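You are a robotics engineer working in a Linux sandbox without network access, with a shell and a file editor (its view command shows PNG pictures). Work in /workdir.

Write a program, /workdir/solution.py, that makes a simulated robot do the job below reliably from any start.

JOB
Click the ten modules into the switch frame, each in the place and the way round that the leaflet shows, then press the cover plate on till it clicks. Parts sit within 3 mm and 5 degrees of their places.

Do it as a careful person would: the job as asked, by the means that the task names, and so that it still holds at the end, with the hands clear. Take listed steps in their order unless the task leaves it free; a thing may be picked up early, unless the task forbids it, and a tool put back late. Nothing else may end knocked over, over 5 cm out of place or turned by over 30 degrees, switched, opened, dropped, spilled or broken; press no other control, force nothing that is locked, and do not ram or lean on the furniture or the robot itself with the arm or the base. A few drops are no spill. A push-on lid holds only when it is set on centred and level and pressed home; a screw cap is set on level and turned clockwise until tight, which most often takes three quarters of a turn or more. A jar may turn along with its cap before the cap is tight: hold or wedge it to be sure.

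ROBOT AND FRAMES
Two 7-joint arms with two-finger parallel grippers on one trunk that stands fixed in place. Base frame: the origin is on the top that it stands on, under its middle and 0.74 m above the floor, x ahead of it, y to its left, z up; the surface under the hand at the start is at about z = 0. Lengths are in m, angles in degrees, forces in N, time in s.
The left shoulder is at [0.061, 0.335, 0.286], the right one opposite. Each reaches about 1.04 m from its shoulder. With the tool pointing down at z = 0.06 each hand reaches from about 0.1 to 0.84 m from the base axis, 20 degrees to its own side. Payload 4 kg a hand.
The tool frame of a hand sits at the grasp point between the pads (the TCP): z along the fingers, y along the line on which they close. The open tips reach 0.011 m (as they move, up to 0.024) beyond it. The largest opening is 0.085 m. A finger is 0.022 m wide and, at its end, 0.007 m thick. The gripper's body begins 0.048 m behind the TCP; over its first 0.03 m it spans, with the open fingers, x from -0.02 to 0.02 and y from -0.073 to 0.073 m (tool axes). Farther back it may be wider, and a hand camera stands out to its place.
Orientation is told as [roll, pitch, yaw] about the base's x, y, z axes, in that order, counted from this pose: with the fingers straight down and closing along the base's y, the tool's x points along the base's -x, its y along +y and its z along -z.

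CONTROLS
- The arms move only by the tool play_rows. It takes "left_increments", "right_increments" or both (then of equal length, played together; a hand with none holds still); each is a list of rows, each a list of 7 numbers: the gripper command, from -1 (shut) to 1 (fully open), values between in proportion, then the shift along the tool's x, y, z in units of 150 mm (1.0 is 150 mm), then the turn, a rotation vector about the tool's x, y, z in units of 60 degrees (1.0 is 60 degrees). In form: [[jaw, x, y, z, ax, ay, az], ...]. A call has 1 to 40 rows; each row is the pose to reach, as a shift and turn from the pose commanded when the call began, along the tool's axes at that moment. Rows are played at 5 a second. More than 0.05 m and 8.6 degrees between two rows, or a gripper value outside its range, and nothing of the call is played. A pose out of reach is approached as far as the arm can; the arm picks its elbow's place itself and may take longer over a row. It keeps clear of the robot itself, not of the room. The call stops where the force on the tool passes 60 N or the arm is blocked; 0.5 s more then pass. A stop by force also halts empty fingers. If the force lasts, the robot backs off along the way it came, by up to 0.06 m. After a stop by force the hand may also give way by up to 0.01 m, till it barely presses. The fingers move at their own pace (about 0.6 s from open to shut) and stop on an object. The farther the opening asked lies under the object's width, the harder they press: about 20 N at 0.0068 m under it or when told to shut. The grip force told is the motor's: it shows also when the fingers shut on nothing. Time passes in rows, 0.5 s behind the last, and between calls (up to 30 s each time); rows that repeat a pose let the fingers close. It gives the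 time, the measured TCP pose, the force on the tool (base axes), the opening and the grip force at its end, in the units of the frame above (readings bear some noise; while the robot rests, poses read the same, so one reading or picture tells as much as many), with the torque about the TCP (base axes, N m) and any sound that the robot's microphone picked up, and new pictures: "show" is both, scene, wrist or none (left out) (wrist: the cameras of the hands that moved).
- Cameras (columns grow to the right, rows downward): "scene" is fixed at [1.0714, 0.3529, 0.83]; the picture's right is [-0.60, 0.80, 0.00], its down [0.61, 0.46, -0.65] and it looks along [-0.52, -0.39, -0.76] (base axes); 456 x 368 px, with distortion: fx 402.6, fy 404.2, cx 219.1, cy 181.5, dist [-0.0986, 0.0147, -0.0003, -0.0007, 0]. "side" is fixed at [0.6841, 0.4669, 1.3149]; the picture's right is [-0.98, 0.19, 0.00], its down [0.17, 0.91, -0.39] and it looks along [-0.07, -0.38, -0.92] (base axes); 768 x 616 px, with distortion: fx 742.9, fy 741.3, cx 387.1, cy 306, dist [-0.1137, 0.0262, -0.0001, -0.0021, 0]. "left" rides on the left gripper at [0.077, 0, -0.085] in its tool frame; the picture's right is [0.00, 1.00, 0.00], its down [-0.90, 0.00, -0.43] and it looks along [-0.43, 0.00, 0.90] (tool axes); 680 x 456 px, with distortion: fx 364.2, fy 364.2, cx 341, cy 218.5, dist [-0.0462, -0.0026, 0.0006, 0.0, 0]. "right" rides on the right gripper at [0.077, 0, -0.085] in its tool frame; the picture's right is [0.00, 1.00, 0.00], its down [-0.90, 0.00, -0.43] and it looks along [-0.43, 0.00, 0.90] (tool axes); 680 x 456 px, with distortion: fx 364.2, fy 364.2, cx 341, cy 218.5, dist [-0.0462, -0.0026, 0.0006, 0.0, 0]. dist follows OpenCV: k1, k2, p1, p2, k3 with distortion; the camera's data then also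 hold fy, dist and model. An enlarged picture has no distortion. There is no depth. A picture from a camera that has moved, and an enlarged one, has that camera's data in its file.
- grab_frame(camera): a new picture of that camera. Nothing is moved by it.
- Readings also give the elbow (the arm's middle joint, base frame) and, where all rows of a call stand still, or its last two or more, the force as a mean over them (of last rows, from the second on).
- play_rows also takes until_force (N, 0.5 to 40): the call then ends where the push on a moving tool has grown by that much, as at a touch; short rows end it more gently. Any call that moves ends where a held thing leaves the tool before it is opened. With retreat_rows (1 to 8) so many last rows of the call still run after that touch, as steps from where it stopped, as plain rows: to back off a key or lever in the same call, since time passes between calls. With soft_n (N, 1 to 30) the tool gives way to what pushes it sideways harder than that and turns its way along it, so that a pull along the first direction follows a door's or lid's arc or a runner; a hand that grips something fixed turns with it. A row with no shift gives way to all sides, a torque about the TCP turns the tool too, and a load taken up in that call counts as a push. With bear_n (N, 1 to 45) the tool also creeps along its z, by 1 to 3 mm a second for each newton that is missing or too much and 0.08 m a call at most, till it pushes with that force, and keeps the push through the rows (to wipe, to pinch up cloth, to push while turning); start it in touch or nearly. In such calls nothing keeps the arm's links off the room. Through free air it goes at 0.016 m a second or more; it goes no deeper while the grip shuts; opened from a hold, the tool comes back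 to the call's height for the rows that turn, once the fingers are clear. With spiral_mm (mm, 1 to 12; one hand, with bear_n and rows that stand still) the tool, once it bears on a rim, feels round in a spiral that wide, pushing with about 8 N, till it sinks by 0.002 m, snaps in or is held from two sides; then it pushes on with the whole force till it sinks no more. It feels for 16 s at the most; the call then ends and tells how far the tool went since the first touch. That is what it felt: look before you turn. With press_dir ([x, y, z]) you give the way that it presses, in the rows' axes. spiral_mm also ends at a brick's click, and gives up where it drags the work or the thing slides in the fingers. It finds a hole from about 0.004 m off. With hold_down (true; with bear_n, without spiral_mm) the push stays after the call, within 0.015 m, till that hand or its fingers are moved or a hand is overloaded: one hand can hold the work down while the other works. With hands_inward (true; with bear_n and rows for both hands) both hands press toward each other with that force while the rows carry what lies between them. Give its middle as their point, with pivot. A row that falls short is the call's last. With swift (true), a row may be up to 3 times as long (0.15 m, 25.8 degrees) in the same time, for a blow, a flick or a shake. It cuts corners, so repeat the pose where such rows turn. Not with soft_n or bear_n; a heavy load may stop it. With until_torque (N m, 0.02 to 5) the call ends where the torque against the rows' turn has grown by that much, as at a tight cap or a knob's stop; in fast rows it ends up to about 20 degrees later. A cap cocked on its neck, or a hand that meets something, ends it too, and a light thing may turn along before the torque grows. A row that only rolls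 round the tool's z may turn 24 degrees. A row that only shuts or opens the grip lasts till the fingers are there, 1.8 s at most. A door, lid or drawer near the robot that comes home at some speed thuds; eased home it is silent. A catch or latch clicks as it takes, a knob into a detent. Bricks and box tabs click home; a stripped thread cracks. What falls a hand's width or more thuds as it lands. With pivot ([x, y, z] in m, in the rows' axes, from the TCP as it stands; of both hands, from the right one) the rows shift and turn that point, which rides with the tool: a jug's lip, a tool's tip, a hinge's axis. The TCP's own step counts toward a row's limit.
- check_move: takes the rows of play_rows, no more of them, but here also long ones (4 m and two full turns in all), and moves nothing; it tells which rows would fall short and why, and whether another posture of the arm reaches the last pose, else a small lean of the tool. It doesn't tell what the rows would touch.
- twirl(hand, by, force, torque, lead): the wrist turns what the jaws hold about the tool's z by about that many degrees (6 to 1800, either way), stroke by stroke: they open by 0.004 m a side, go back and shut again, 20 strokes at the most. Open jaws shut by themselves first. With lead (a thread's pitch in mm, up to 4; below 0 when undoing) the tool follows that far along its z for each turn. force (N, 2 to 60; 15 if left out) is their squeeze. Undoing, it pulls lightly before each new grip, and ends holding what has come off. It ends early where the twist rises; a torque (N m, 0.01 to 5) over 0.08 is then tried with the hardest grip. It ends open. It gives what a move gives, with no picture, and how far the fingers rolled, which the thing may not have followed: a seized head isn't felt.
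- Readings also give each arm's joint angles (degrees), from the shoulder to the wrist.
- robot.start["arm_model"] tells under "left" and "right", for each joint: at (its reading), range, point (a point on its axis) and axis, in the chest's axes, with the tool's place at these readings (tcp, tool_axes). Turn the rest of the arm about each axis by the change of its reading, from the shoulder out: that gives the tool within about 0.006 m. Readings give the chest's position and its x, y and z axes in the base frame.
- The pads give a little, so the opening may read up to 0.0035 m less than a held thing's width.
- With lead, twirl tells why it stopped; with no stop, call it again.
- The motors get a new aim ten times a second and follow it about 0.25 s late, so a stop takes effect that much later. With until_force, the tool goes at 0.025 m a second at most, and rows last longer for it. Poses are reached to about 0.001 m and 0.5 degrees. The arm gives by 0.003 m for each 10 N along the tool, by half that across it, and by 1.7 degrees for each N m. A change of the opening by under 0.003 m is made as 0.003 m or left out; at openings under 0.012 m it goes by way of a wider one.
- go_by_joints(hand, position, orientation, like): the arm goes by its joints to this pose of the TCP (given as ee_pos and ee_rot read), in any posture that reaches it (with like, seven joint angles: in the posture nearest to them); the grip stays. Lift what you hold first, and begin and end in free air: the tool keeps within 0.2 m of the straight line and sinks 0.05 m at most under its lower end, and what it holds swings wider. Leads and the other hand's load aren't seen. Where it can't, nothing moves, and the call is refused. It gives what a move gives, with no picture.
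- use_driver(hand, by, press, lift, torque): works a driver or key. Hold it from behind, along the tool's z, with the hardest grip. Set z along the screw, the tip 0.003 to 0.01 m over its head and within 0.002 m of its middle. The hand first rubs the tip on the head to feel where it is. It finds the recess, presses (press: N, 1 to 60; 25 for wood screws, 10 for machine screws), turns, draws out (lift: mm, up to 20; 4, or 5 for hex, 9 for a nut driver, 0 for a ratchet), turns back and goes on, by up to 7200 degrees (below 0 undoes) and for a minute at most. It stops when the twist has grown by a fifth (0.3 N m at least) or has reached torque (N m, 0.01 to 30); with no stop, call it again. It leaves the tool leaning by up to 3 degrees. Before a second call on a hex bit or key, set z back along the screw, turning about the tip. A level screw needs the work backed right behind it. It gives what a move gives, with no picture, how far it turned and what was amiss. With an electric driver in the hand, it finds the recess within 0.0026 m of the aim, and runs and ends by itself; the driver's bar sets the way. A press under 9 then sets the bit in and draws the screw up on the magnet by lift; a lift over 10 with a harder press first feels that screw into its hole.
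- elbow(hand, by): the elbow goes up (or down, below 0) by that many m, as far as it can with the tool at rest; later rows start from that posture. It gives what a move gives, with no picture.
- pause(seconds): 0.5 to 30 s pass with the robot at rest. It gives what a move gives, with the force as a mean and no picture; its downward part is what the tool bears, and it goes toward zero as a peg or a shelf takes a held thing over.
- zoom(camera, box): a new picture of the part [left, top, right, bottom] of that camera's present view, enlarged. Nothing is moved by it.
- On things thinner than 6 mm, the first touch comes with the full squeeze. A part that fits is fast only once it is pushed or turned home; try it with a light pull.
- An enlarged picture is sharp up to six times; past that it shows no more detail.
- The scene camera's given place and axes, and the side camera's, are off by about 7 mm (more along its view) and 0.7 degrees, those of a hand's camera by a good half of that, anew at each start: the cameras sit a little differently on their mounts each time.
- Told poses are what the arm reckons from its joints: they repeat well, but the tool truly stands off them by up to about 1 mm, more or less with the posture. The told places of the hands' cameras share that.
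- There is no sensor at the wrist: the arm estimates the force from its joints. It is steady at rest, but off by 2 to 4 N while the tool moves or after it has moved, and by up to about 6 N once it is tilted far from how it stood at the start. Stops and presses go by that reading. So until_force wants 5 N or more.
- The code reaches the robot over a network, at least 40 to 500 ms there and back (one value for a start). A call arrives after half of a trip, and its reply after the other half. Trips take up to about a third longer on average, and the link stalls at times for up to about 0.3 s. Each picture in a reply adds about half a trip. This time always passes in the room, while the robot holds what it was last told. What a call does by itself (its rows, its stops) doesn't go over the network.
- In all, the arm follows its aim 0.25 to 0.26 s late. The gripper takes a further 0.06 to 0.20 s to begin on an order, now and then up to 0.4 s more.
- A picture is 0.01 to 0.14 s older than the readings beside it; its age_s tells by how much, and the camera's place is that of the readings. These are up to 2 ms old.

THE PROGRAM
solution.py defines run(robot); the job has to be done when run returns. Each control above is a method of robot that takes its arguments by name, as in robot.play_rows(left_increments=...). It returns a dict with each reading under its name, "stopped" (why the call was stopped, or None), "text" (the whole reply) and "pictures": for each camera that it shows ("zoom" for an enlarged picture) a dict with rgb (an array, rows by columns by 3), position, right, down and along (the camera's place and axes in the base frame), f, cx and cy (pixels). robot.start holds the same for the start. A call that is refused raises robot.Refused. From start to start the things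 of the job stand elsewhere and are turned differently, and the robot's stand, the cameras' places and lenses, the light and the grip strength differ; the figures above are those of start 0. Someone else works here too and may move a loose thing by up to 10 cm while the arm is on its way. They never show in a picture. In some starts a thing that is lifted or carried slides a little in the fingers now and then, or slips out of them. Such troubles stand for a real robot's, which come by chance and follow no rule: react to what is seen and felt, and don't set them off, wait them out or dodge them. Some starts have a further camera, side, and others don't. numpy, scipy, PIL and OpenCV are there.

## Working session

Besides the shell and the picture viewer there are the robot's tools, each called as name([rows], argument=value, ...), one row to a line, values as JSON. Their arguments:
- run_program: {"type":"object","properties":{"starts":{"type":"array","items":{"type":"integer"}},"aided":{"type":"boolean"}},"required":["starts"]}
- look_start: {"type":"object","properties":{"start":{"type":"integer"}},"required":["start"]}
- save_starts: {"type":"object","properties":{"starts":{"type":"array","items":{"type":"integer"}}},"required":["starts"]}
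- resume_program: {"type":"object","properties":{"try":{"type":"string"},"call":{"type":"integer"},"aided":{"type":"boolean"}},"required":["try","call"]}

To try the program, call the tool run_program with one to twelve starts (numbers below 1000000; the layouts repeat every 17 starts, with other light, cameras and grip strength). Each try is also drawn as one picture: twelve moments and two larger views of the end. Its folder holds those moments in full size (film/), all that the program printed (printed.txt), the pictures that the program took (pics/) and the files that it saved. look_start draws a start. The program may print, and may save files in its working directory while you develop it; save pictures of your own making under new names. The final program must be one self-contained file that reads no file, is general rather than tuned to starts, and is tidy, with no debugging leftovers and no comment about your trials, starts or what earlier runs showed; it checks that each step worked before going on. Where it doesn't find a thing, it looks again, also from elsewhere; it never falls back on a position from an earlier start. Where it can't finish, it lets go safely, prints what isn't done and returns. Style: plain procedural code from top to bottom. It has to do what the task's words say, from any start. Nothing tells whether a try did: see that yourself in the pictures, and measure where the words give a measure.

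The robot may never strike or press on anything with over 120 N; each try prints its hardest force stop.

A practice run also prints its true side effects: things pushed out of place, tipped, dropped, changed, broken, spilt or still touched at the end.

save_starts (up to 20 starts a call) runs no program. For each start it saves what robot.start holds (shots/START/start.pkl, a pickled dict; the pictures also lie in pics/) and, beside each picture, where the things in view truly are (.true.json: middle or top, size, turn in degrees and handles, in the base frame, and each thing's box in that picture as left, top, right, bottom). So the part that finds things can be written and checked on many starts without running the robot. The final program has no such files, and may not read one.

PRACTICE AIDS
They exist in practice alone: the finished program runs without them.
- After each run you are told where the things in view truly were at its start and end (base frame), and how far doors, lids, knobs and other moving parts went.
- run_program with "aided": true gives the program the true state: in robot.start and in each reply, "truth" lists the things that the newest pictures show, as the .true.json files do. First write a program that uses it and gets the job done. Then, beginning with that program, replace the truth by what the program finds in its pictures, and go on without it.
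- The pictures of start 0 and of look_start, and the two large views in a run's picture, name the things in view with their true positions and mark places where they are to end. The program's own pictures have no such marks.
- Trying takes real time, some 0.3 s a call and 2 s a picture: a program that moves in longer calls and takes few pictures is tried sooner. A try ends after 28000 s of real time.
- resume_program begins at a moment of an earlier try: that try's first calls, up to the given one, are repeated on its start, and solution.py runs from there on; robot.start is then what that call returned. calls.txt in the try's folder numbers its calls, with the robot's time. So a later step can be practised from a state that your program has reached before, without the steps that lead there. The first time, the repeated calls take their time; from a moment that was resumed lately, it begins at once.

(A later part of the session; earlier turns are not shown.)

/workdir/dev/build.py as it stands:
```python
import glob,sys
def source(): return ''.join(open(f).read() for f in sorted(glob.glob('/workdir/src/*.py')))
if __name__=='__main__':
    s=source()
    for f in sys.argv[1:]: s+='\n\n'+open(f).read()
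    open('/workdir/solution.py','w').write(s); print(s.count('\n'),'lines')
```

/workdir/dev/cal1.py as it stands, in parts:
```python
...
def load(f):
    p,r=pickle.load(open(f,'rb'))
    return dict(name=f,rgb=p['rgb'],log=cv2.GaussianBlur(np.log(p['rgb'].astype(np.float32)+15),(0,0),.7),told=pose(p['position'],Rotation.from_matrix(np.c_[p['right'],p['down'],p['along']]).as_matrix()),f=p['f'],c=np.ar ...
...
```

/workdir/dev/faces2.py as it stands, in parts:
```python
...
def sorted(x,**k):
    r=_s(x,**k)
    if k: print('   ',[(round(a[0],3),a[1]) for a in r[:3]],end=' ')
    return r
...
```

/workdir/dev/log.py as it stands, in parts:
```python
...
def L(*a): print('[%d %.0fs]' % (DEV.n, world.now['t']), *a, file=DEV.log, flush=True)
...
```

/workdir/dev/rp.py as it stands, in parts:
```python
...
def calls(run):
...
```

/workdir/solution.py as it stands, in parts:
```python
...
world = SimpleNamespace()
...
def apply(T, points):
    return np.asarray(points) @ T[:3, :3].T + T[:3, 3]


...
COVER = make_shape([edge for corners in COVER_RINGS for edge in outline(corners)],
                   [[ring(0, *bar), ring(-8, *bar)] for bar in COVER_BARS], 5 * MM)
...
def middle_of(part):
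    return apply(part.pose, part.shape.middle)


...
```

```bash
cd /workdir && cat src/70_handle* src/75_fit*
```

```text
# ---------------------------------------------------------------- picking parts up and setting them down

STAND_OFF = 0.06  # from here the hand looks at what it is about to take, and here it arrives with what it brings
PAD_HALF_WIDTH = 11 * MM


def holds(part):
    """The ways to hold a part as it lies, the best first: the closing axis, and a box as its middle and half sizes."""
    if part.shape is COVER:
        return [(Y, np.array([x, 0, -4]) * MM, np.array([11, 13.1, 4]) * MM) for x in (0, -27, 27)]
    wider = WIDER * part.double
    flange, body = ((0, 0, 26.5), (11 + wider, 22.3, 4.5)), ((0, 0, 11), (9.3 + wider, 19, 11))
    whole = (0, 0, 16.5), (9.3 + wider, 19, 16.5 + 2.5 * part.double)
    ways = {"upright": ((Y, flange), (X, flange)), "side": ((Y, flange), (Z, whole)),
            "end": ((X, flange), (Z, whole)), "face": ((Y, body), (X, body))}
    central = [(axis, *np.multiply(box, MM)) for axis, box in ways[part.way]]
    shifts = [(7 + wider) * MM * X if axis is Y else 14 * MM * Y for axis, _, _ in central]
    return central + [(axis, middle + side * shift, half - shift) for (axis, middle, half), shift in zip(central, shifts)
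                      for side in (-1, 1)]


def grips(part, hold, tilts, floor=3.5 * MM):
    """Grips for one hold, tilted about its closing axis, with the fingertips as deep as the floor's height allows.

    A grip has the tool's pose in the part's frame, the width held, its tilt, and by how much it might be less deep.
    """
    axis, point, half = hold
    closing, middle, width = part.pose[:3, :3] @ axis, apply(part.pose, point), 2 * half @ axis
    top = middle[2] + np.abs(part.pose[2, :3]) @ (half * (1 - axis))
    level = np.cross(closing, -Z) / np.linalg.norm(closing[:2])
    for tilt, flip in grid(tilts, (0, 180)):
        axes = np.c_[level, closing, np.cross(level, closing)] @ turn(Z, flip) @ turn(Y, tilt)
        corner = middle[2] - PAD_HALF_WIDTH * abs(axes[2, 0])
        deepest, least = (np.array([floor, top - 3 * MM]) - corner) / axes[2, 2]
        depth = min(deepest, 6 * MM)
        T = pose(middle + axes[:, 2] * (depth - tip_depth(width)), axes)
        yield SimpleNamespace(pose=np.linalg.inv(part.pose) @ T, width=width, tilt=tilt, spare_depth=depth - least)


def backed_off(T, distance=STAND_OFF):
    return T @ pose((0, 0, -distance))


def reach_cost(hand, T, before, blocks, near, least_bend=0):
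    """The posture for the pose before T, and the cost of going there from near and on to T."""
    posture, cost = best_posture(hand, T, blocks, near)
    if cost == np.inf or posture[3] < least_bend:
        return None, np.inf
    outset, more = best_posture(hand, before, blocks, posture)
    if more == np.inf or np.abs(outset - posture).max() > 35:
        return None, np.inf
    return outset, cost + more / 2


def body_balls(gap):
    """The hand without its fingers."""
    balls = hand_balls(gap)
    return balls[balls[:, 3] > 0.01]


def finger_room(T, width, blocks):
    """The opening to use round a thing of this width at T, and a cost that grows as the room for the hand shrinks."""
    poses = np.array([backed_off(T, distance) for distance in (0, 0.012, 0.03, STAND_OFF)] + [shifted(T, 0.03 * Z)])
    if clearance(placed(T, hand_balls(width)), blocks) > 0.8 * MM:
        for spare, margin, cost in ((0.015, 2 * MM, 0), (0.008, 2 * MM, 2), (0.005, 0.8 * MM, 5)):
            balls = hand_balls(width + spare)
            balls[balls[:, 3] > 0.01, 3] += 0.006
            if clearance(placed(poses, balls), blocks).min() > margin:
                return width + spare, cost
    return None, np.inf


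def pick_choices(part, all_grips):
    """The hands and grips that can take the part, the easiest first."""
    choices = []
    for hand in HANDS:
        blocks = obstacles(hand, part)
        for grip in all_grips:
            for less in np.arange(0, grip.spare_depth, 2 * MM):
                T = backed_off(part.pose @ grip.pose, less)
                gap, cost = finger_room(T, grip.width, blocks)
                if gap and clearance(placed(T, body_balls(gap)), stacked(part_blocks(part)[:1])) > 0.004:
                    posture, more = reach_cost(hand, T, backed_off(T), blocks, joints(hand))
                    cost += more + less / (2 * MM) + (hand in world.parked) + world.random.uniform(0, 2 * failures(part))
                    choices.append(SimpleNamespace(cost=cost, hand=hand, pose=backed_off(grip.pose, less), width=grip.width,
                                                   tilt=grip.tilt, gap=gap, posture=posture, blocks=blocks))
                    break
    return sorted((choice for choice in choices if choice.cost < np.inf), key=lambda choice: choice.cost)


def free_spots(hand, part, count=10):
    """Bare places on the bench, near the frame and in easy reach of the hand, each with a cost."""
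    things = furniture() + world.clutter + all_part_blocks(spare=part)
    bare = (world.bare | cells_in(part_blocks(part), 0.015)) & work_area() & ~cells_in(things)
    room = cv2.distanceTransform(np.uint8(bare), cv2.DIST_L2, 5) * CELL - part.shape.radius
    reach = np.linalg.norm(CELLS - world.arms[hand].shoulder[:2], axis=2)
    costs = (4 * np.linalg.norm(CELLS - world.frame[:2, 3], axis=2) + 15 * np.maximum(np.abs(reach - 0.48) - 0.08, 0)
             + 40 * np.maximum(0.05 - room, 0) + np.where(room < 0.015, np.inf, 0))
    spots = []
    while len(spots) < count and costs.min() < np.inf:
        spot = CELLS.reshape(-1, 2)[costs.argmin()]
        spots.append((spot, costs.min() + 2 * troubles_at(spot)))
        costs[cells_near(spot, 0.06)] = np.inf
    return spots


def onward_cost(pick, part, T):
    """How hard it would be to go on with the part if it lay at T: to stand it up, or to lift it upright."""
    lying = make_part(part.shape, T)
    on_side = lying.way == "side"
    all_grips = [grip for grip in grips(lying, holds(lying)[0], (-40, 40) if on_side else [0]) if grip.pose[2, 2] < 0 or not on_side]
    return min(best_posture(pick.hand, T @ grip.pose, pick.blocks, world.parking[pick.hand])[1]
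               + finger_room(T @ grip.pose, grip.width, pick.blocks)[1] for grip in all_grips)


def rest_poses(part, way):
    """The poses in which the part lies this way, but for turns about the vertical."""
    return [rest_pose(part.shape, way) @ flip for flip in (pose(), HALF_TURN)[:1 + (way in ("side", "end"))]]


def set_down_choice(part, pick, way):
    """The cheapest place and turn for setting the part down this way up: cost, its pose there and the posture."""
    choices = []
    for rest in rest_poses(part, way):
        tilt = np.degrees(np.arccos(-(rest @ pick.pose)[2, 2].clip(-1, 1)))
        for (spot, cost), yaw in product(free_spots(pick.hand, part) if tilt < 62 else [], range(0, 360, 30)):
            target = flat_pose(*spot, 0, yaw) @ rest
            T = target @ pick.pose
            cost += finger_room(T, pick.width, pick.blocks)[1] + (tilt / 35) ** 2
            if cost < min(choices, key=first, default=[np.inf])[0]:
                posture, more = reach_cost(pick.hand, T, shifted(T, STAND_OFF * Z), pick.blocks, pick.posture)
                if more < np.inf:
                    choices.append((cost + more + min(onward_cost(pick, part, target), 20), target, posture))
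    return min(choices, key=first, default=(np.inf, None, None))


def plan_move(module):
    """How to bring the module to a better place, upright if it can be: the pick, the pose there and the posture."""
    for way, hold in [*product(WAYS, holds(module)[:2]), *product(WAYS, holds(module)[2:])]:
        all_grips = [grip for grip in grips(module, hold, range(-50, 51, 10))
                     if min((rest @ grip.pose)[2, 2] for rest in rest_poses(module, way)) < -0.47]
        picks = sorted(pick_choices(module, all_grips), key=lambda pick: pick.cost + (pick.tilt / 35) ** 2 * (way == module.way))
        choices = []
        for pick in picks[:8]:
            cost, target, posture = set_down_choice(module, pick, way)
            if cost < np.inf:
                choices.append((pick.cost + (pick.tilt / 35) ** 2 + cost, pick, target, posture))
            if len(choices) == 3:
                break
        if choices:
            return min(choices, key=first)[1:]
    raise Setback("no hand can move the module")


def look_again(hand, part):
    """Corrects the part's pose from a close view, and reads a module's face. A part that is not there is forgotten."""
    shape = part.shape
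    view = close_view(hand, middle_of(part), shape.radius + 0.02)
    freedom = leeway((3, 3, 1), (0.3, 0.3, 4)) if lies_flat(part) else leeway((3, 3, 2), (2, 2, 4))
    turns = [nudged(part.pose, np.radians([0, 0, 0, 0, 0, yaw])) for yaw in np.linspace(-0.36, 0.36, 7) / shape.radius]
    starts = [part.pose, max(search(view, [(shape, T) for T in turns], 0.012, 0.8 * MM), key=first)[1]]
    fits = [fit([view], shape, T, freedom, screens=screens_for(part)) for T in starts]
    likeness, T = max(((judge(view, shape, T, match)[0], T) for T, match in fits), key=first)
    if likeness < 0.62:
        forget(part)
        raise Setback("a part is not where it was")
    part.pose = T
    if shape is not COVER and part.way == "upright":
        part.kind, part.pose = read_face(view, part) or (part.kind, T)


def identify(module):
    """Reads the face of an upright module."""
    hand = working_hand()
    if failures(module) or not sees(hand, middle_of(module), module):
        hand = bring_camera(middle_of(module), 0.22)
    look_again(hand, module)
    if module.kind is None:
        if failures(module) > 1:
            forget(module)
        raise Setback("a module's face could not be read")


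def forget(part):
    world.modules = [other for other in world.modules if other is not part]
    world.cover = None if part is world.cover else world.cover
    world.lost_at = middle_of(part)


def follow_load():
    """Checks that the fingers still hold their part, and moves its pose along with them."""
    load = world.load
    load.part.pose = tool(load.hand) @ load.held
    if abs(opening(load.hand) - load.width) > 5 * MM:
        forget(load.part)
        world.load = None
        raise Setback("the part is not between the fingers")


def pick_up(part, pick):
    """Takes the part and lifts it. It becomes the load, with held as its pose in the tool frame."""
    hand, kind = pick.hand, part.kind
    take_turn(hand)
    slide(hand, gap=pick.gap, rest=0)
    travel(hand, backed_off(part.pose @ pick.pose), pick.posture)
    look_again(hand, part)
    T = part.pose @ pick.pose
    if part.kind != kind or apart(T, tool(hand))[1] > 25 or clearance(placed(T, hand_balls(pick.gap)), pick.blocks) < 0:
        raise Setback("the part cannot be taken as planned")
    slide(hand, backed_off(T, 0.035), rest=1)
    if lower(hand, T) > 1.5 * MM and lower(hand, T) > 1.5 * MM:
        forget(part)
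        raise Setback("the fingers met something")
    slide(hand, gap=0, rest=0)
    world.load = SimpleNamespace(hand=hand, part=part, width=pick.width, held=np.linalg.inv(tool(hand)) @ part.pose)
    follow_load()
    slide(hand, shifted(tool(hand), STAND_OFF * Z), step=0.012, rest=0)
    follow_load()


def carry(target, posture):
    """Brings the load to the stand-off over its target pose."""
    load = world.load
    points = apply(load.held, np.vstack([load.part.shape.corners, load.part.shape.points[::8]]))
    T = shifted(target, STAND_OFF * Z) @ np.linalg.inv(load.held)
    travel(load.hand, T, posture, np.c_[points, np.zeros(len(points))], load.part)
    follow_load()


def measure_load():
    """Finds how the part sits in the fingers, where it can slide and turn. Returns whether that is clear."""
    follow_load()
    load = world.load
    shape, T = load.part.shape, tool(load.hand)
    view = close_view(load.hand, middle_of(load.part), shape.radius + 0.015)
    freedom = leeway((2, 1, 2), (0.7, 4, 0.7), T[:3, :3])
    results = []
    for slips in ([(0, 0, 0)], grid(range(-8, 9, 4), (0, 4, 8), range(-30, 31, 6))):
        for x, z, angle in slips:
            about_pads = pose((x * MM, 0, 0.018 + z * MM), turn(Y, angle)) @ pose((0, 0, -0.018))
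            found, match = fit([view], shape, T @ about_pads @ load.held, freedom, reaches=(2, 1.4, 1, 0.6, 0.4))
            results.append((judge(view, shape, found, match)[0] + support(match), found))
        score, found = max(results, key=first)
        if score > 1.7:
            break
    if score > 1.2:
        load.part.pose, load.held = found, np.linalg.inv(T) @ found
    return score > 1.2


def let_go(hand, spare):
    """Opens the fingers by this much."""
    world.load = None
    slide(hand, gap=min(opening(hand) + spare, FULL_OPENING), rest=0)


def set_down(target, posture):
    """Carries the load to its target pose on the bench and leaves it there."""
    load = world.load
    carry(target, posture)
    measure_load()
    T = target @ np.linalg.inv(load.held)
    slide(load.hand, shifted(T, 0.045 * Z), rest=1)
    height = lower(load.hand, shifted(T, -MM * Z), force=8)
    follow_load()
    if height > 8 * MM:
        world.bare &= ~cells_near(target[:3, 3], 0.04)
        raise Setback("the place for the part is taken")
    load.part.pose = shifted(target, (tool(load.hand) - T)[:3, 3] * [1, 1, 0])
    load.part.way = way_of(target)
    let_go(load.hand, 0.015)
    slide(load.hand, backed_off(tool(load.hand)), step=0.012, rest=1)


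def move_module(module):
    """Sets the module down at a free place, upright if that can be done in one go."""
    pick, target, posture = plan_move(module)
    pick_up(module, pick)
    set_down(target, posture)


def put_back():
    """Sets the load down at a free place, upright if it can be."""
    load = world.load
    rise(load.hand, max(0.1 - middle_of(load.part)[2], 0))
    measure_load()
    pick = SimpleNamespace(hand=load.hand, pose=np.linalg.inv(load.held), width=load.width, posture=joints(load.hand),
                           blocks=obstacles(load.hand, load.part))
    for way in WAYS:
        cost, target, posture = set_down_choice(load.part, pick, way)
        if cost < np.inf:
            return set_down(target, posture)
    raise Setback("there is no place for the part")


# ---------------------------------------------------------------- putting the modules into the frame

HOVER = FLANGE_LOW + 0.016  # this far above its seat a module clears its neighbours


def seat(frame, slot):
    """The pose of a part that is home in this slot; the cover's slot is the front."""
    if slot == "front":
        return frame @ pose(COVER_THICKNESS * Z)
    return frame @ pose(np.array([SLOT_X[slot[1]], ROW_Y[slot[0]], 0]) * MM - FLANGE_LOW * Z)


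def kind_for(slot):
    return LEAFLET_ROWS[slot[0]][slot[1]]


def open_slots():
    return [slot for slot in SLOTS if all(module.slot != slot for module in world.modules)]


def plan_fit(module, slot):
    """The pick and the posture over the slot for an upright module, or None. The pads stay above the flange's foot."""
    all_grips = list(grips(module, holds(module)[0], range(-24, 25, 8), module.pose[2, 3] + FLANGE_LOW + 1.5 * MM))
    choices = []
    for pick in pick_choices(module, all_grips):
        T = seat(world.frame, slot) @ pick.pose
        posture, cost = reach_cost(pick.hand, T, shifted(T, STAND_OFF * Z), pick.blocks, pick.posture, least_bend=30)
        if cost < np.inf and clearance(placed(T, body_balls(pick.gap)), pick.blocks) > 0.008:
            choices.append((pick.cost + cost + abs(pick.tilt) / 8, pick, posture))
    return min(choices, key=first)[1:] if choices else None


def frame_as_seen(hand):
    """The frame's pose in a picture taken from where the hand is, so that the errors of the arm cancel out."""
    view = close_view(hand, world.frame[:3, 3], 0.13)
    shape = frame_shape([module.slot for module in world.modules])
    loose = [each for part in parts() if part.slot not in SLOTS for each in solid_blocks(part)]
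    frame, match = fit([view], shape, world.frame, leeway((2, 2, 1.5), (0.4, 0.4, 0.5)), reaches=(2.5, 2, 1.5, 1, 0.7, 0.4),
                       screens=stacked(grown(loose, MM) + leaflet_blocks()))
    return frame if support(match) > 0.6 and match.visible.sum() > 30 else world.frame


def enter_slot(slot):
    """Lowers the load into the slot, as far as it goes without force."""
    load = world.load
    for _ in range(3):
        slide_exactly(load.hand, shifted(seat(world.frame, slot), HOVER * Z) @ np.linalg.inv(load.held))
        planned = load.held
        if not measure_load() or apart(load.held, planned)[1] > 12 or apart(load.held, planned)[0] > 8 * MM:
            raise Setback("the module has slid in the fingers")
        T = seat(frame_as_seen(load.hand), slot) @ np.linalg.inv(load.held)
        slide_exactly(load.hand, shifted(T, HOVER * Z))
        height = lower(load.hand, shifted(T, 1.5 * MM * Z))
        follow_load()
        if height < 8 * MM:
            return
        rise(load.hand, HOVER - height)
    raise Setback("the module does not enter its slot")


def fit_module(module, slot, pick, posture):
    pick_up(module, pick)
    carry(seat(world.frame, slot), posture)
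    clicks = world.clicks
    enter_slot(slot)
    let_go(pick.hand, 0.008)
    module.slot, module.pose, module.clicked = slot, seat(world.frame, slot), world.clicks > clicks
    rise(pick.hand, STAND_OFF)
    check_seat(pick.hand, module)


def check_seat(hand, part):
    """Makes sure by a look that the part lies in its slot, the right way round, and returns its seat as seen."""
    target = seat(frame_as_seen(hand), part.slot)
    view = close_view(hand, middle_of(part), part.shape.radius + 0.02)
    T, match = fit([view], part.shape, shifted(target, 2 * MM * Z), leeway((1, 1, 2), (1, 1, 1)), screens=screens_for(part))
    right = support(match) > 0.6
    if part is not world.cover:
        kind, T = read_face(view, make_part(part.shape, T)) or (None, T)
        right = right if kind is None else kind == part.kind
    if not right or apart(T, target)[0] > 5.5 * MM or apart(T, target)[1] > 3:
        forget(part)
        raise Setback(f"the {part.kind} does not lie in its place")
    return target


def plan_press(point):
    """The hand, its pose with the shut fingertips on this point of the frame's front, and its posture before."""
    choices = []
    for hand in HANDS:
        blocks = obstacles(hand)
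        for yaw, tilt in grid((0, 180), range(-24, 25, 8)):
            axes = world.frame[:3, :3] @ turn(Z, yaw) @ turn(Y, tilt) @ DOWN
            low_side = -np.sign(axes[2, 0].round(2)) * axes[:, 0]
            T = pose(point - axes[:, 2] * tip_depth(0) - low_side * [5 * MM, 5 * MM, PAD_HALF_WIDTH], axes)
            posture, cost = reach_cost(hand, T, shifted(T, STAND_OFF * Z), blocks, joints(hand), least_bend=35)
            if clearance(placed(T, body_balls(0)), blocks) > 0.008:
                choices.append((cost + abs(tilt) / 8 + 2 * (hand in world.parked), hand, T, posture))
    return cheapest(choices, "no hand can press there")[1:]


def click_in(part):
    """Presses on the middle of the part with shut fingers, harder and harder, until it clicks."""
    top = 0 if part is world.cover else KNOBS.get(part.kind, (0, 0, 31))[2] * MM
    hand, T, posture = plan_press(apply(part.pose, top * Z))
    take_turn(hand)
    travel(hand, shifted(T, STAND_OFF * Z), posture)
    T = shifted(T, (check_seat(hand, part) - part.pose)[:3, 3])
    slide(hand, shifted(T, 0.015 * Z), gap=0)
    clicks = world.clicks
    if lower(hand, shifted(T, -2 * MM * Z)) < 10 * MM:
        for force in (25, 35, 45):
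            if world.clicks == clicks:
                slide(hand, rest=9, bear_n=force, press_dir=(-tool(hand)[2, :3]).tolist())
        part.full_presses += 1
    part.clicked = world.clicks > clicks or part.full_presses > 2
    rise(hand, STAND_OFF + T[2, 3] - tool(hand)[2, 3])


def work_on(module, slots):
    """Takes the module one step further: upright, known, into one of these slots."""
    if module.way != "upright" or not lies_flat(module):
        move_module(module)
    elif module.kind is None:
        identify(module)
    else:
        slot = next(slot for slot in slots if kind_for(slot) == module.kind)
        plan = plan_fit(module, slot)
        if plan:
            fit_module(module, slot, *plan)
        else:
            world.troubles.append(middle_of(module))
            move_module(module)
```

```bash
cd /workdir && cat src/80_cover* src/90_run* dev/log.py dev/rp.py dev/st.py
```

```text
# ---------------------------------------------------------------- putting the cover on

COVER_RELEASE = 4 * MM  # how far the fingers open to let the cover go


def release_pose(target, held):
    """The tool pose over the cover's target at which the fingers, in its windows, just clear the modules."""
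    T, blocks = target @ np.linalg.inv(held), stacked([each for module in world.modules for each in part_blocks(module)])
    poses = np.array([shifted(T, lift * MM * Z) for lift in range(10, 40)])
    rooms = [clearance(placed(poses, hand_balls(COVER_BAR + spare)), blocks) for spare in (0, COVER_RELEASE)]
    return poses[np.argmax(np.min(rooms, 0) > MM)]


def plan_cover():
    """How to take the cover by its middle bar and bring it over the frame: the pick, its target and the posture."""
    cover = world.cover
    choices = []
    for hold in holds(cover):
        underside = apply(cover.pose, hold[1])[2] - COVER_THICKNESS / 2
        all_grips = list(grips(cover, hold, range(-45, 46, 5), max(underside + 0.7 * MM, 2 * MM)))
        for pick, flip in product(pick_choices(cover, all_grips), (pose(), HALF_TURN)):
            target = seat(world.frame, "front") @ flip
            T = release_pose(target, np.linalg.inv(pick.pose))
            posture, cost = reach_cost(pick.hand, T, shifted(target, STAND_OFF * Z) @ pick.pose, pick.blocks, pick.posture)
            drop = (T - target @ pick.pose)[2, 3]
            cost += abs(pick.tilt) / 15 + drop / (4 * MM) + abs(hold[1][0]) / 0.015 + 20 * (flip is HALF_TURN)
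            choices.append((pick.cost + cost, pick, target, posture))
    return cheapest(choices, "no hand can bring the cover to the frame")[1:]


def fit_cover():
    """Holds the cover just over the modules, lines it up and lets it down round them."""
    cover = world.cover
    pick, target, posture = plan_cover()
    hand = pick.hand
    pick_up(cover, pick)
    carry(target, posture)
    for height in (0.03, 0.012):
        if not measure_load():
            raise Setback("the cover has slid in the fingers")
        slide_exactly(hand, shifted(release_pose(target, world.load.held), height * Z))
    measure_load()
    T = release_pose(target, world.load.held)
    slide_exactly(hand, frame_as_seen(hand) @ np.linalg.inv(world.frame) @ T, step=0.005)
    follow_load()
    let_go(hand, COVER_RELEASE)
    cover.slot, cover.pose = "front", seat(world.frame, "front")
    rise(hand, STAND_OFF)
    check_seat(hand, cover)


# ---------------------------------------------------------------- the job

def set_up(robot):
    """Fills the world from the robot's start, and returns the start's pictures as views."""
    start = robot.start
    vars(world).update(
        robot=robot, now=dict(start), random=np.random.default_rng(1), parked=set(), cameras={}, mount_errors={},
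        arms={hand: read_arm(start["arm_model"][hand], start["chest position"]) for hand in HANDS},
        gaps=dict.fromkeys(HANDS, FULL_OPENING), wood={}, wood_counts={}, wood_colours={}, clicks=0, load=None,
        parking={}, bare=np.zeros(CELLS.shape[:2], bool), lost_at=None, leaflet=None, wall=None, bench=None, frame=None,
        cover=None, battens=[], modules=[], clutter=[], troubles=[])
    views = [make_view(camera, picture) for camera, picture in start["pictures"].items()]
    for view in views:
        learn_wood(view)
        if view.camera in HANDS:
            world.cameras[view.camera] = SimpleNamespace(mount=np.linalg.inv(tool(view.camera)) @ view.told,
                                                         f=view.f, centre=view.centre, size=view.open.shape[::-1])
    return views


def look_round(views):
    """Finds the leaflet and the wall, if need be in further views with the hands turned where they are."""
    for yaw in (40, -80, 40):
        try:
            return find_leaflet(views)
        except Setback:
            for hand in HANDS:
                slide(hand, nudged(tool(hand), np.array([0, 0, 0.02, 0, 0, np.radians(yaw)])))
                views.append(wide_view(hand))
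    return find_leaflet(views)


def recover():
    """After a setback: empties the working hand and draws it back into free air."""
    hand = working_hand()
    for _ in range(3):
        try:
            if world.load:
                follow_load()
                put_back()
            elif clearance(placed(tool(hand), hand_balls(opening(hand))), obstacles(hand)) < 0.015:
                rise(hand, STAND_OFF)
            return
        except Setback:
            continue
    if world.load:
        lower(hand, shifted(tool(hand), -middle_of(world.load.part)[2] * Z), force=8)
        forget(world.load.part)
        let_go(hand, 0.008)
        rise(hand, STAND_OFF)


def next_step():
    """One step of the job: the top row, the bottom row, then the cover, each part clicked home before the next."""
    slots = [slot for slot in open_slots() if slot[0] == open_slots()[0][0]]
    useful = [module for module in world.modules if module.slot is None and module.kind in [None, *map(kind_for, slots)]]
    unclicked = [part for part in parts() if part.slot and not part.clicked]
    if world.lost_at is not None:
        focus, world.lost_at = world.lost_at, None
        find_parts(focus, lost=True)
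    elif not (unclicked or (useful if slots else world.cover)):
        world.modules = [module for module in world.modules if module.slot]
        find_parts(world.frame[:3, 3], lost=False)
    else:
        place = tool(working_hand())[:3, 3]
        part = min(unclicked or (useful if slots else [world.cover]),
                   key=lambda each: failures(each) - 0.5 * (each.way == "upright") + np.linalg.norm(middle_of(each) - place))
        place = middle_of(part)
        try:
            if unclicked:
                click_in(part)
            elif slots:
                work_on(part, slots)
            else:
                fit_cover()
        except Setback:
            world.troubles.append(place)
            raise


def still_to_do():
    done = [part.slot for part in parts() if part.clicked]
    return ([f"the {kind_for(slot)} in row {slot[0] + 1}, place {slot[1] + 1}" for slot in SLOTS if slot not in done]
            + ["the cover plate"] * ("front" not in done))


def run(robot):
    try:
        look_round(set_up(robot))
        world.parking = {hand: parking_posture(hand) for hand in HANDS}
        find_frame()
        for _ in range(110):
            try:
                if still_to_do():
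                    next_step()
            except Setback:
                recover()
        park(working_hand())
    except Setback as setback:
        print(f"Stopped: {setback}.")
    if still_to_do():
        print("Not clicked in:", "; ".join(still_to_do()))
import pickle, time as _time, functools, traceback, sys, glob
DEV = SimpleNamespace(n=0, out=open('calls.pk', 'wb') if __name__ != 'replay' else None, k=0, dir='.', j=[], verbose=True, view=None, fit=None)
def _pack(r):
    r = dict(r); r['pictures'] = {c: dict(p, rgb=cv2.imencode('.png', p['rgb'], [cv2.IMWRITE_PNG_COMPRESSION, 1])[1]) for c, p in (r.get('pictures') or {}).items()}
    return r
np.set_printoptions(legacy='1.25', suppress=True, linewidth=200)
DEV.log = open('log.txt', 'w') if DEV.out else sys.stdout
def L(*a): print('[%d %.0fs]' % (DEV.n, world.now['t']), *a, file=DEV.log, flush=True)
def P(T): return '(%.1f %.1f %.1f | %.1f %.1f)' % (*T[:3, 3] * 1e3, heading(T[:, 0]) if abs(T[2, 0]) < .7 else heading(T[:, 1]) - 90, np.degrees(np.arccos(np.clip(abs(T[2, 2]), 0, 1))))
def M(m): return '%s/%s%s %s' % (m.kind, m.way, '2' if m.double else '', P(m.pose))
_command = command
DEV.t0 = _time.time(); DEV.setbacks = 0; DEV.limit = 2700
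def guard():
    if _time.time() - DEV.t0 > DEV.limit or DEV.setbacks > 40: raise RuntimeError('dev guard')
def command(name, **a):
    guard()
    try: r = _command(name, **a)
    except Setback as e:
        L('REFUSED', e)
        if DEV.out: pickle.dump((name, a, str(e)), DEV.out)
        raise
    DEV.n += 1
    if DEV.out: pickle.dump((name, a, _pack(r)), DEV.out); DEV.out.flush()
    extra = [l for l in r['text'].split('\n') if not l.startswith(('t:', 'left', 'right', 'chest'))]
    if name not in ('zoom', 'grab_frame') and (extra or r['stopped']): L(name, r['stopped'] and r['stopped'][:90], [e[:90] for e in extra if not e.startswith('stopped')])
    return r
def show(view, items, tag):
    im = np.uint8(np.clip(view.rgb[:, :, ::-1] * (110 / np.median(view.rgb.max(2))) ** .7, 0, 255)); im[view.open == 0] //= 2
    for shape, T, m in items:
        px, _, vis = edge_pixels(view, shape, T)
        for k, u in enumerate(px):
            if (m.visible if m else vis)[k]: cv2.circle(im, u.round().astype(int).tolist(), 1, (0, 255, 0) if m is None or m.weights[k] > .25 else (0, 0, 255), -1)
    DEV.k += 1; cv2.imwrite('%s/v%03d_%d_%s.jpg' % (DEV.dir, DEV.n, DEV.k, tag), im, [cv2.IMWRITE_JPEG_QUALITY, 80])
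def checkpoint(tag):
    w = {k: v for k, v in vars(world).items() if k != 'robot'}
    pickle.dump(w, open('%s/w%03d_%s.pk' % (DEV.dir, DEV.n, tag), 'wb'))
def wrap(name, after, always=False):
    f = globals()[name]
    def g(*a, **k):
        try: r = f(*a, **k)
        except Setback as e:
            if not getattr(e, 'told', 0): L(name, 'SETBACK', e); e.told = 1; DEV.setbacks += 1; guard()
            if always: after(None, *a, **k)
            raise
        after(r, *a, **k); return r
    globals()[name] = g
_cv = close_view
def close_view(*a): DEV.view = _cv(*a); return DEV.view
wrap('fit', lambda r, views, shape, *a, **k: setattr(DEV, 'fit', (shape, *r)))
def top(n=3): j = sorted(DEV.j, key=lambda x: -x[0] - x[1])[:n]; DEV.j = []; return j
def _fm(r, view, point, *a, **k):
    L('module near', point[:2].round(3), r and M(r), 'judged', top()); show(view, [(r.shape, r.pose, None)] if r else [], 'mod')
wrap('judge', lambda r, *a: DEV.j.append(tuple(round(float(x), 2) for x in r)))
wrap('find_module', _fm)
def _ff(r, view, shape, *a):
    L('flat', r is not None, P(DEV.fit[1]), round(support(DEV.fit[2]), 2)); show(view, [DEV.fit], 'flat')
wrap('find_flat_part', _ff)
wrap('calibrate', lambda r, h: L('cal', h, P(world.frame), (world.mount_errors[h][:3, 3] * 1e3).round(2), Rotation.from_matrix(world.mount_errors[h][:3, :3]).as_rotvec(degrees=True).round(2)))
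wrap('wide_view', lambda r, h: show(r, [], 'wide'))
wrap('plan_way', lambda r, h, goal, *a, **k: len(r) > 2 and L(' vias', len(r) - 2))
wrap('travel', lambda r, h, T, q, *a, **k: L(' travel', h, P(T), 'q', q.round(), 'dq', np.abs(joints(h) - q).max().round(1)))
def _la(r, hand, m, *a):
    L('again', M(m), 'judged', top()); show(DEV.view, [(m.shape, m.pose, None)], 'again')
wrap('look_again', _la, True)
_ml = measure_load
def measure_load():
    ld = world.load; held = ld.held; DEV.j = []; r = _ml(); m = ld.part; view = DEV.view
    d = ld.held @ np.linalg.inv(held); c = np.array([0, 0, .018]); match = match_edges(view, m.shape, m.pose, .0005)
    L('held: slip', ((apply(d, c) - c) * 1e3).round(1), Rotation.from_matrix(d[:3, :3]).as_rotvec(degrees=True).round(1), r, 'like %.2f sup %.2f' % (max(j[0] for j in DEV.j), support(match)), 'gap', opening(ld.hand), len(DEV.j)); DEV.j = []
    show(view, [(m.shape, m.pose, match)], 'held'); return r
def PK(p): return '%s tilt %d w %.1f gap %.1f cost %.1f' % (p.hand, p.tilt, p.width * 1e3, p.gap * 1e3, p.cost)
wrap('plan_move', lambda r, m: L('plan_move', M(m), PK(r[0]), '->', way_of(r[1]), P(r[1])))
wrap('plan_fit', lambda r, m, s: L('plan_fit', M(m), s, r and (PK(r[0]), r[1].round())))
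wrap('plan_cover', lambda r: L('plan_cover', M(world.cover), PK(r[0]), (r[0].pose[:3, 3] * 1e3).round(1), r[2].round()))
wrap('plan_press', lambda r, p: L('plan_press', r[0], P(r[1]), r[2].round()))
def _sl(r, hand, T=None, *a, **k):
    k.pop('press_dir', 0)
    L(' slide', k, T is not None and ((tool(hand) - T)[:3, 3] * 1e3).round(1), 'z %.1f' % (tool(hand)[2, 3] * 1e3), 'F', r[hand + '_contact_force'], 'gap', opening(hand))
wrap('slide', _sl)
def _fs(r, hand, *a):
    _, T, m = DEV.fit; L('frame seen', r is not world.frame, ((T - world.frame)[:3, 3] * 1e3).round(1), '%.1f sup %.2f of %d' % (apart(T, world.frame)[1], support(m), m.visible.sum())); show(DEV.view, [DEV.fit], 'frame'); DEV.frame = r
wrap('frame_as_seen', _fs)
def _cs(r, hand, m):
    _, T, match = DEV.fit; t = seat(DEV.frame, m.slot); L('seat', m.kind, r is not None, ((T - t)[:3, 3] * 1e3).round(1), '%.1f sup %.2f of %d' % (apart(T, t)[1], support(match), match.visible.sum()), DEV.face); show(DEV.view, [DEV.fit], 'seat')
wrap('check_seat', _cs, True)
wrap('read_face', lambda r, *a: setattr(DEV, 'face', r and r[0]))
wrap('click_in', lambda r, m: L('CLICK', m.kind, m.slot, m.clicked, m.full_presses))
wrap('next_step', lambda r: checkpoint('step'))
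wrap('recover', lambda r: (L('recovered', world.load and 'LOADED'), checkpoint('recovered')))
wrap('find_parts', lambda r, f, **k: L('PARTS', len(world.modules), world.cover is not None, [(T[:2, 3].round(3), h[:2].round(3)) for T, h in world.clutter]))
DEV.es = []
wrap('edge_score', lambda r, m: DEV.es.append(round(float(r), 2)))
_ffn = find_fallen
def find_fallen(hand, guesses, radius):
    DEV.es = []; n = DEV.n; t = _time.process_time(); shape, T = guesses[-1]; checkpoint('tile') if not getattr(DEV, 'tiled', 0) > n - 12 else 0; DEV.tiled = n
    r = _ffn(hand, guesses, radius); e = DEV.es; two = DEV.n > n + 1
    L('fallen', n + 1, (apply(T, shape.middle) * 1e3).round().tolist(), len(guesses), r and M(r[0]), 'two views' * two, 'first', max(e[:8 if two else 99], default=0), 'last', two and max(np.add(e[-2::-2][:9], e[-1::-2][:9])), '%.1fs' % (_time.process_time() - t))
    if r: show(r[1], [(r[0].shape, r[0].pose, match_edges(r[1], r[0].shape, r[0].pose, .0005, screens_for()))], 'stray')
    return r
wrap('note_seat', lambda r, m, s: L('note_seat', M(m), m.slot))
def resume(robot, path):
    begin(robot); vars(world).update(pickle.load(open(glob.glob('/workdir/runs/' + path + '*')[0], 'rb'))); world.robot = robot; world.now.update(robot.start)
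    vars(world).setdefault('troubles', [])
    for p in parts(): p.shape = COVER if p.kind == 'cover' else MODULE[p.double]
def begin(robot):
    if DEV.out: pickle.dump(('start', {}, _pack(robot.start)), DEV.out)
_run = run
def run(robot):
    begin(robot)
    try: _run(robot)
    except Exception: L('CRASH', traceback.format_exc()); raise
    L('END', len(still_to_do()), 'wall %.0f cpu %.0f' % (_time.time() - DEV.t0, _time.process_time()))
import sys,pickle,glob,os
from build import source
exec(compile(source(),'src','exec'))
np.set_printoptions(legacy='1.25', suppress=True, linewidth=200)
def calls(run):
    out=[]; now={}
    with open(run+'/calls.pk','rb') as f:
        while True:
            try:
                n,a,r=pickle.load(f)
                if not isinstance(r,str): r=now=dict(now,**r)
                out.append((n,a,r))
            except EOFError: return out
def unpack(r): return dict(r,pictures={c:dict(p,rgb=cv2.imdecode(p['rgb'],1)) for c,p in r['pictures'].items()})
def good(run): return [c for c in calls(run) if not isinstance(c[2],str)]
def state(run,n):
    f=[w for w in sorted(glob.glob(run+'/w*.pk')) if int(os.path.basename(w)[1:].split('_')[0])<=n] or sorted(glob.glob(run+'/w*.pk'))[:1]
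    vars(world).update(pickle.load(open(f[-1],'rb')))
    for p in parts(): p.shape = COVER if getattr(p,'kind',0) == 'cover' else MODULE[p.double]
def view_at(C,n):
    name,a,r=C[n]; r=unpack(r); world.now=dict(r); return make_view(a['camera'],r['pictures']['zoom' if name=='zoom' else a['camera']])
def draw(view,items=()):
    im = np.uint8(np.clip(view.rgb[:, :, ::-1] * (110 / np.median(view.rgb.max(2))) ** .7, 0, 255)); im[view.open == 0] //= 2
    for shape,T in items:
        m=match_edges(view,shape,T,.0005)
        for u,v,w in zip(m.pixels,m.visible,m.weights):
            if v: cv2.circle(im,u.round().astype(int).tolist(),1,(0,255,0) if w>.25 else (0,0,255),-1)
    return im
import sys,glob,re,collections
for d in sorted(glob.glob('/workdir/runs/%s*'%sys.argv[1])):
    s=open(d+'/log.txt').read(); c=collections.Counter(re.findall(r'SETBACK (.*)',s)); last=s.strip().split('\n')[-1]
    print(d.split('/')[-1], last[:100], 'left tool:',s.count('left the tool'), 'unheard:', len(re.findall(r'CLICK.*(False|True 3)',s)), dict(c))
```

```bash
cd /workdir && ls runs shots | head -80; ls shots/0 shots/0/pics 2>/dev/null; python3 -c "
import json,glob
f=sorted(glob.glob('shots/*/pics/*side.true.json')+glob.glob('shots/*/*side.true.json'))[0]
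d=json.load(open(f)); print(f)
for t in d['things']: print({k:v for k,v in t.items() if k!='box'})
"; df -h /workdir | tail -1
```

```text
runs:
002_start0
003_start0
005_start0
006_start0
007_start0
008_start0
008_start16
008_start54321
009_start1
009_start16
009_start54321
010_start54321
011_start0
011_start16
011_start54321
012_start54321
013_start2
013_start3
013_start4
014_start2
014_start3
014_start4

shots:
0
1
10
1000
1001
1002
11
12
13
14
15
16
17
18
19
2
3
30
33
34
35
4
5
50
54321
6
7
8
9
shots/0:
pics
start.pkl

shots/0/pics:
000_left.json
000_left.png
000_left.true.json
000_right.json
000_right.png
000_right.true.json
000_scene.json
000_scene.png
000_scene.true.json
000_side.json
000_side.png
000_side.true.json
shots/0/pics/000_side.true.json
{'name': 'light switch', 'centre': [0.473, 0.016, 0.011], 'size': [0.022, 0.045, 0.035], 'yaw': -56.0, 'tilt': 85, 'foot_top_z': [-0.002, 0.023]}
{'name': 'light switch', 'centre': [0.421, 0.175, 0.011], 'size': [0.022, 0.045, 0.035], 'yaw': 51.0, 'tilt': 85, 'foot_top_z': [-0.002, 0.023]}
{'name': 'fan regulator', 'centre': [0.649, -0.1, 0.022], 'size': [0.044, 0.045, 0.043], 'yaw': -8.0, 'tilt': 0, 'foot_top_z': [0.0, 0.043]}
{'name': 'light switch', 'centre': [0.278, 0.123, 0.011], 'size': [0.022, 0.045, 0.035], 'yaw': -32.0, 'tilt': 85, 'foot_top_z': [-0.002, 0.023]}
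{'name': 'light switch', 'centre': [0.671, -0.198, 0.011], 'size': [0.022, 0.045, 0.035], 'yaw': -153.0, 'tilt': 85, 'foot_top_z': [-0.002, 0.023]}
{'name': 'power switch', 'centre': [0.264, -0.028, 0.011], 'size': [0.022, 0.045, 0.035], 'yaw': 156.0, 'tilt': 85, 'foot_top_z': [-0.002, 0.023]}
{'name': 'indicator module', 'centre': [0.572, -0.186, 0.011], 'size': [0.022, 0.045, 0.034], 'yaw': 115.0, 'tilt': 85, 'foot_top_z': [-0.002, 0.023]}
{'name': 'socket module', 'centre': [0.799, 0.147, 0.016], 'size': [0.044, 0.045, 0.031], 'yaw': 34.0, 'tilt': 0, 'foot_top_z': [0.0, 0.031]}
{'name': 'blank module', 'centre': [0.458, -0.158, 0.01], 'size': [0.022, 0.045, 0.031], 'yaw': 66.0, 'tilt': 85, 'foot_top_z': [-0.002, 0.023]}
{'name': 'charger module', 'centre': [0.386, -0.086, 0.01], 'size': [0.022, 0.045, 0.031], 'yaw': -154.0, 'tilt': 85, 'foot_top_z': [-0.002, 0.023]}
{'name': 'cover plate', 'centre': [0.858, -0.045, 0.022], 'size': [0.178, 0.148, 0.008], 'yaw': -171.0, 'tilt': 0, 'foot_top_z': [0.018, 0.026]}
{'name': 'leaflet', 'centre': [0.62, -0.346, 0.133], 'size': [0.42, 0.193, 0.265], 'yaw': -180.0, 'tilt': 0, 'foot_top_z': [0.0, 0.265]}
{'name': 'insulating tape roll', 'centre': [0.16, -0.378, 0.009], 'size': [0.058, 0.058, 0.018], 'yaw': -180.0, 'tilt': 0, 'foot_top_z': [0.0, 0.018]}
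/dev/vda        252G  3.8G   78G   5% /
```

```bash
cd /workdir && cat > dev/aid.py <<'E'
# aided labelling: logs the truth and vetoes false finds
def true_things():
    t = world.now.get('truth') or []
    return t['things'] if isinstance(t, dict) else t
def true_near(p, cover=False):
    c = [(np.linalg.norm(np.subtract(t['centre'], p)), t['name'], t['centre'], t['yaw'], t['tilt']) for t in true_things() if 'centre' in t and (('cover' in t['name']) if cover else any(w in t['name'] for w in ('switch', 'module', 'regulator')) and 'frame' not in t['name'])]
    return min(c, default=(9, None, None))
_ffa = find_fallen
def find_fallen(hand, guesses, radius):
    r = _ffa(hand, guesses, radius)
    if r:
        d = true_near(middle_of(r[0]), r[0].shape is COVER); L('TRUTH', 'ok' if d[0] < .009 else 'FALSE', round(d[0] * 1e3, 1), d[1:])
        if d[0] > .009: return None
    else:
        shape, T = guesses[-1]; p = apply(T, shape.middle)
        for t in true_things():
            if 'centre' in t and any(w in t['name'] for w in ('switch', 'module', 'regulator')) and 'frame' not in t['name'] and np.abs(np.subtract(t['centre'], p))[:2].max() < .03 and all(np.linalg.norm(middle_of(m) - t['centre']) > .015 for m in world.modules):
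                L('TRUTH overlooked', t['name'], t['centre'], t['yaw'], t['tilt'])
    return r
_fst = find_strays
def find_strays(focus, radius):
    _fst(focus, radius)
    if len(world.modules) < 10: L('MISSED', radius, focus.round(3))
E
python3 - <<'E'
s=open('/workdir/dev/log.py').read()
s=s.replace("""    except Exception: L('CRASH', traceback.format_exc()); raise""","""    except Exception as e: L('CRASH', traceback.format_exc()); print('CRASH', repr(e)[:100])""")
open('/workdir/dev/log.py','w').write(s)
E
python3 dev/build.py dev/log.py dev/drop.py dev/aid.py && python3 -c "
import ast;ast.parse(open('solution.py').read())"; grep -n "truth" -r runs/00*/calls.txt | head -2; python3 - <<'E'
import sys; sys.path.insert(0,'dev')
from rp import *
import glob
for d in sorted(glob.glob('runs/*')):
    try: C=calls(d)
    except Exception as e: print(d,e); continue
    if C and 'truth' in C[0][2]: print(d, type(C[0][2]['truth']), str(C[0][2]['truth'])[:300]); break
E
```

```text
2090 lines
runs/002_start0 [Errno 2] No such file or directory: 'runs/002_start0/calls.pk'
runs/003_start0 [Errno 2] No such file or directory: 'runs/003_start0/calls.pk'
runs/005_start0 [Errno 2] No such file or directory: 'runs/005_start0/calls.pk'
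runs/006_start0 [Errno 2] No such file or directory: 'runs/006_start0/calls.pk'
runs/007_start0 [Errno 2] No such file or directory: 'runs/007_start0/calls.pk'
```

run_program(starts=[3,5,6,7], aided=true)

```text
start 3: the program ran to its end; ended at 2439 s after 1059 calls; force stops 0; side effects: none; picture: runs/015_start3/film.png
truly, at the start (base frame, m): light switch middle [0.345, -0.229, 0.011], turned 88.0 degrees; light switch middle [0.33, 0.159, 0.011], turned -122.0 degrees; fan regulator middle [0.32, -0.131, 0.022], turned 82.0 degrees; light switch middle [0.707, -0.143, 0.011], turned -17.0 degrees; light switch middle [0.638, -0.153, 0.011], turned -149.0 degrees; power switch middle [0.146, 0.044, 0.011], turned -119.0 degrees; indicator module middle [0.403, 0.164, 0.011], turned -160.0 degrees; socket module middle [0.75, 0.136, 0.016], turned 46.0 degrees; blank module middle [0.42, -0.013, 0.01], turned 77.0 degrees; charger module middle [0.486, 0.214, 0.01], turned -125.0 degrees; cover plate middle [0.894, -0.085, 0.022], turned -175.0 degrees; leaflet middle [0.631, -0.352, 0.133], turned -179.0 degrees
truly, at the end (base frame, m): light switch middle [0.564, -0.014, 0.044], turned -180.0 degrees; light switch middle [0.676, -0.014, 0.044], turned -180.0 degrees; fan regulator middle [0.62, -0.014, 0.048], turned -180.0 degrees; light switch middle [0.654, -0.014, 0.044], turned -180.0 degrees; light switch middle [0.586, -0.014, 0.044], turned 180.0 degrees; power switch middle [0.676, 0.058, 0.044], turned -180.0 degrees; indicator module middle [0.654, 0.058, 0.043], turned -180.0 degrees; socket module middle [0.62, 0.058, 0.042], turned -180.0 degrees; blank module middle [0.586, 0.058, 0.042], turned -180.0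 degrees; charger module middle [0.564, 0.058, 0.042], turned -180.0 degrees; cover plate middle [0.62, 0.022, 0.052], turned 180.0 degrees; insulating tape roll middle [0.16, -0.378, 0.009], turned -180.0 degrees

start 5: the program ran to its end; ended at 2523 s after 1011 calls; force stops 0; side effects: none; picture: runs/015_start5/film.png
truly, at the start (base frame, m): light switch middle [0.647, -0.2, 0.011], turned 83.0 degrees; light switch middle [0.575, 0.202, 0.011], turned -109.0 degrees; fan regulator middle [0.242, -0.028, 0.022], turned 24.0 degrees; light switch middle [0.226, -0.207, 0.011], turned 150.0 degrees; light switch middle [0.472, -0.206, 0.011], turned -60.0 degrees; power switch middle [0.612, -0.135, 0.011], turned 99.0 degrees; indicator module middle [0.309, -0.239, 0.011], turned -22.0 degrees; socket module middle [0.788, 0.103, 0.016], turned 41.0 degrees; blank module middle [0.472, 0.008, 0.01], turned -100.0 degrees; charger module middle [0.349, 0.037, 0.01], turned 80.0 degrees; cover plate middle [0.85, -0.107, 0.022], turned 146.0 degrees; leaflet middle [0.593, -0.347, 0.133], turned -179.0 degrees
truly, at the end (base frame, m): light switch middle [0.654, -0.014, 0.044], turned -180.0 degrees; light switch middle [0.79, -0.236, 0.016], turned 92.0 degrees; fan regulator middle [0.62, -0.014, 0.048], turned -180.0 degrees; light switch middle [0.452, -0.05, 0.011], turned 143.0 degrees; light switch middle [0.676, -0.014, 0.044], turned -180.0 degrees; power switch middle [0.409, -0.084, 0.018], turned 88.0 degrees; indicator module middle [0.54, 0.187, 0.017], turned 60.0 degrees; socket module middle [0.837, 0.13, 0.016], turned 42.0 degrees; blank module middle [0.473, 0.002, 0.01], turned -97.0 degrees; charger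 module middle [0.549, -0.141, 0.016], turned 120.0 degrees; cover plate middle [0.855, -0.109, 0.022], turned 142.0 degrees; insulating tape roll middle [0.16, -0.378, 0.009], turned -180.0 degrees; leaflet middle [0.593, -0.348, 0.133], turned -179.0 degrees
CRASH RuntimeError('dev guard')

start 6: the program ran to its end; ended at 2795 s after 931 calls; force stops 0; side effects: none; picture: runs/015_start6/film.png
truly, at the start (base frame, m): light switch middle [0.334, -0.274, 0.011], turned -79.0 degrees; light switch middle [0.308, -0.166, 0.011], turned -104.0 degrees; fan regulator middle [0.491, -0.095, 0.022], turned 4.0 degrees; light switch middle [0.399, -0.124, 0.011], turned -18.0 degrees; light switch middle [0.5, 0.194, 0.011], turned 143.0 degrees; power switch middle [0.225, 0.127, 0.011], turned 11.0 degrees; indicator module middle [0.486, -0.166, 0.011], turned 52.0 degrees; socket module middle [0.708, -0.117, 0.016], turned 64.0 degrees; blank module middle [0.572, 0.136, 0.01], turned -118.0 degrees; charger module middle [0.29, 0.083, 0.01], turned -37.0 degrees; cover plate middle [0.863, -0.092, 0.022], turned -171.0 degrees; leaflet middle [0.62, -0.346, 0.133], turned -180.0 degrees; insulating tape roll middle [0.16, -0.378, 0.009], turned -180.0 degrees
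truly, at the end (base frame, m): light switch middle [0.334, -0.274, 0.011], turned -79.0 degrees; light switch middle [0.494, -0.152, 0.011], turned 112.0 degrees; fan regulator middle [0.62, -0.014, 0.048], turned -180.0 degrees; light switch middle [0.97, 0.141, 0.011], turned 89.0 degrees; light switch middle [0.406, -0.013, 0.011], turned -178.0 degrees; power switch middle [0.589, -0.143, 0.018], turned 150.0 degrees; indicator module middle [0.368, -0.019, 0.017], turned -23.0 degrees; socket module middle [0.708, -0.117, 0.016], turned 64.0 degrees; blank module middle [0.604, 0.189, 0.016], turned -90.0 degrees; charger module middle [0.427, 0.056, 0.016], turned -60.0 degrees; cover plate middle [0.864, -0.093, 0.022], turned -170.0 degrees; leaflet middle [0.62, -0.346, 0.133], turned -180.0 degrees; batten rest middle [0.864, -0.092, 0.009], turned -174.0 degrees
CRASH RuntimeError('dev guard')

start 7: the program ran to its end; ended at 2971 s after 1013 calls; force stops 0; side effects: sp switch2 on the floor; picture: runs/015_start7/film.png
truly, at the start (base frame, m): light switch middle [0.707, -0.158, 0.011], turned 82.0 degrees; light switch middle [0.239, 0.095, 0.011], turned -61.0 degrees; fan regulator middle [0.469, 0.036, 0.022], turned 52.0 degrees; light switch middle [0.627, -0.176, 0.011], turned 37.0 degrees; light switch middle [0.303, 0.024, 0.011], turned -97.0 degrees; power switch middle [0.386, -0.103, 0.011], turned -97.0 degrees; indicator module middle [0.46, -0.148, 0.011], turned -109.0 degrees; socket module middle [0.762, 0.109, 0.016], turned -65.0 degrees; blank module middle [0.561, -0.093, 0.01], turned -116.0 degrees; charger module middle [0.47, -0.055, 0.01], turned 54.0 degrees; cover plate middle [0.891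, -0.095, 0.022], turned 168.0 degrees; leaflet middle [0.579, -0.341, 0.133], turned 179.0 degrees
truly, at the end (base frame, m): light switch middle [0.676, -0.014, 0.044], turned -180.0 degrees; light switch middle [0.049, 0.135, -0.719], turned 142.0 degrees; fan regulator middle [0.62, -0.014, 0.048], turned -180.0 degrees; light switch middle [0.654, -0.014, 0.044], turned -180.0 degrees; light switch middle [0.773, 0.002, 0.011], turned -11.0 degrees; power switch middle [0.436, 0.174, 0.018], turned -60.0 degrees; indicator module middle [0.335, -0.023, 0.017], turned 0.0 degrees; socket module middle [0.762, 0.109, 0.016], turned -65.0 degrees; blank module middle [0.5, 0.273, 0.016], turned -90.0 degrees; charger module middle [0.541, -0.18, 0.016], turned 120.0 degrees; cover plate middle [0.891, -0.095, 0.022], turned 168.0 degrees; leaflet middle [0.578, -0.344, 0.133], turned 178.0 degrees; insulating tape roll middle [0.16, -0.378, 0.009], turned -180.0 degrees
CRASH RuntimeError('dev guard')
```

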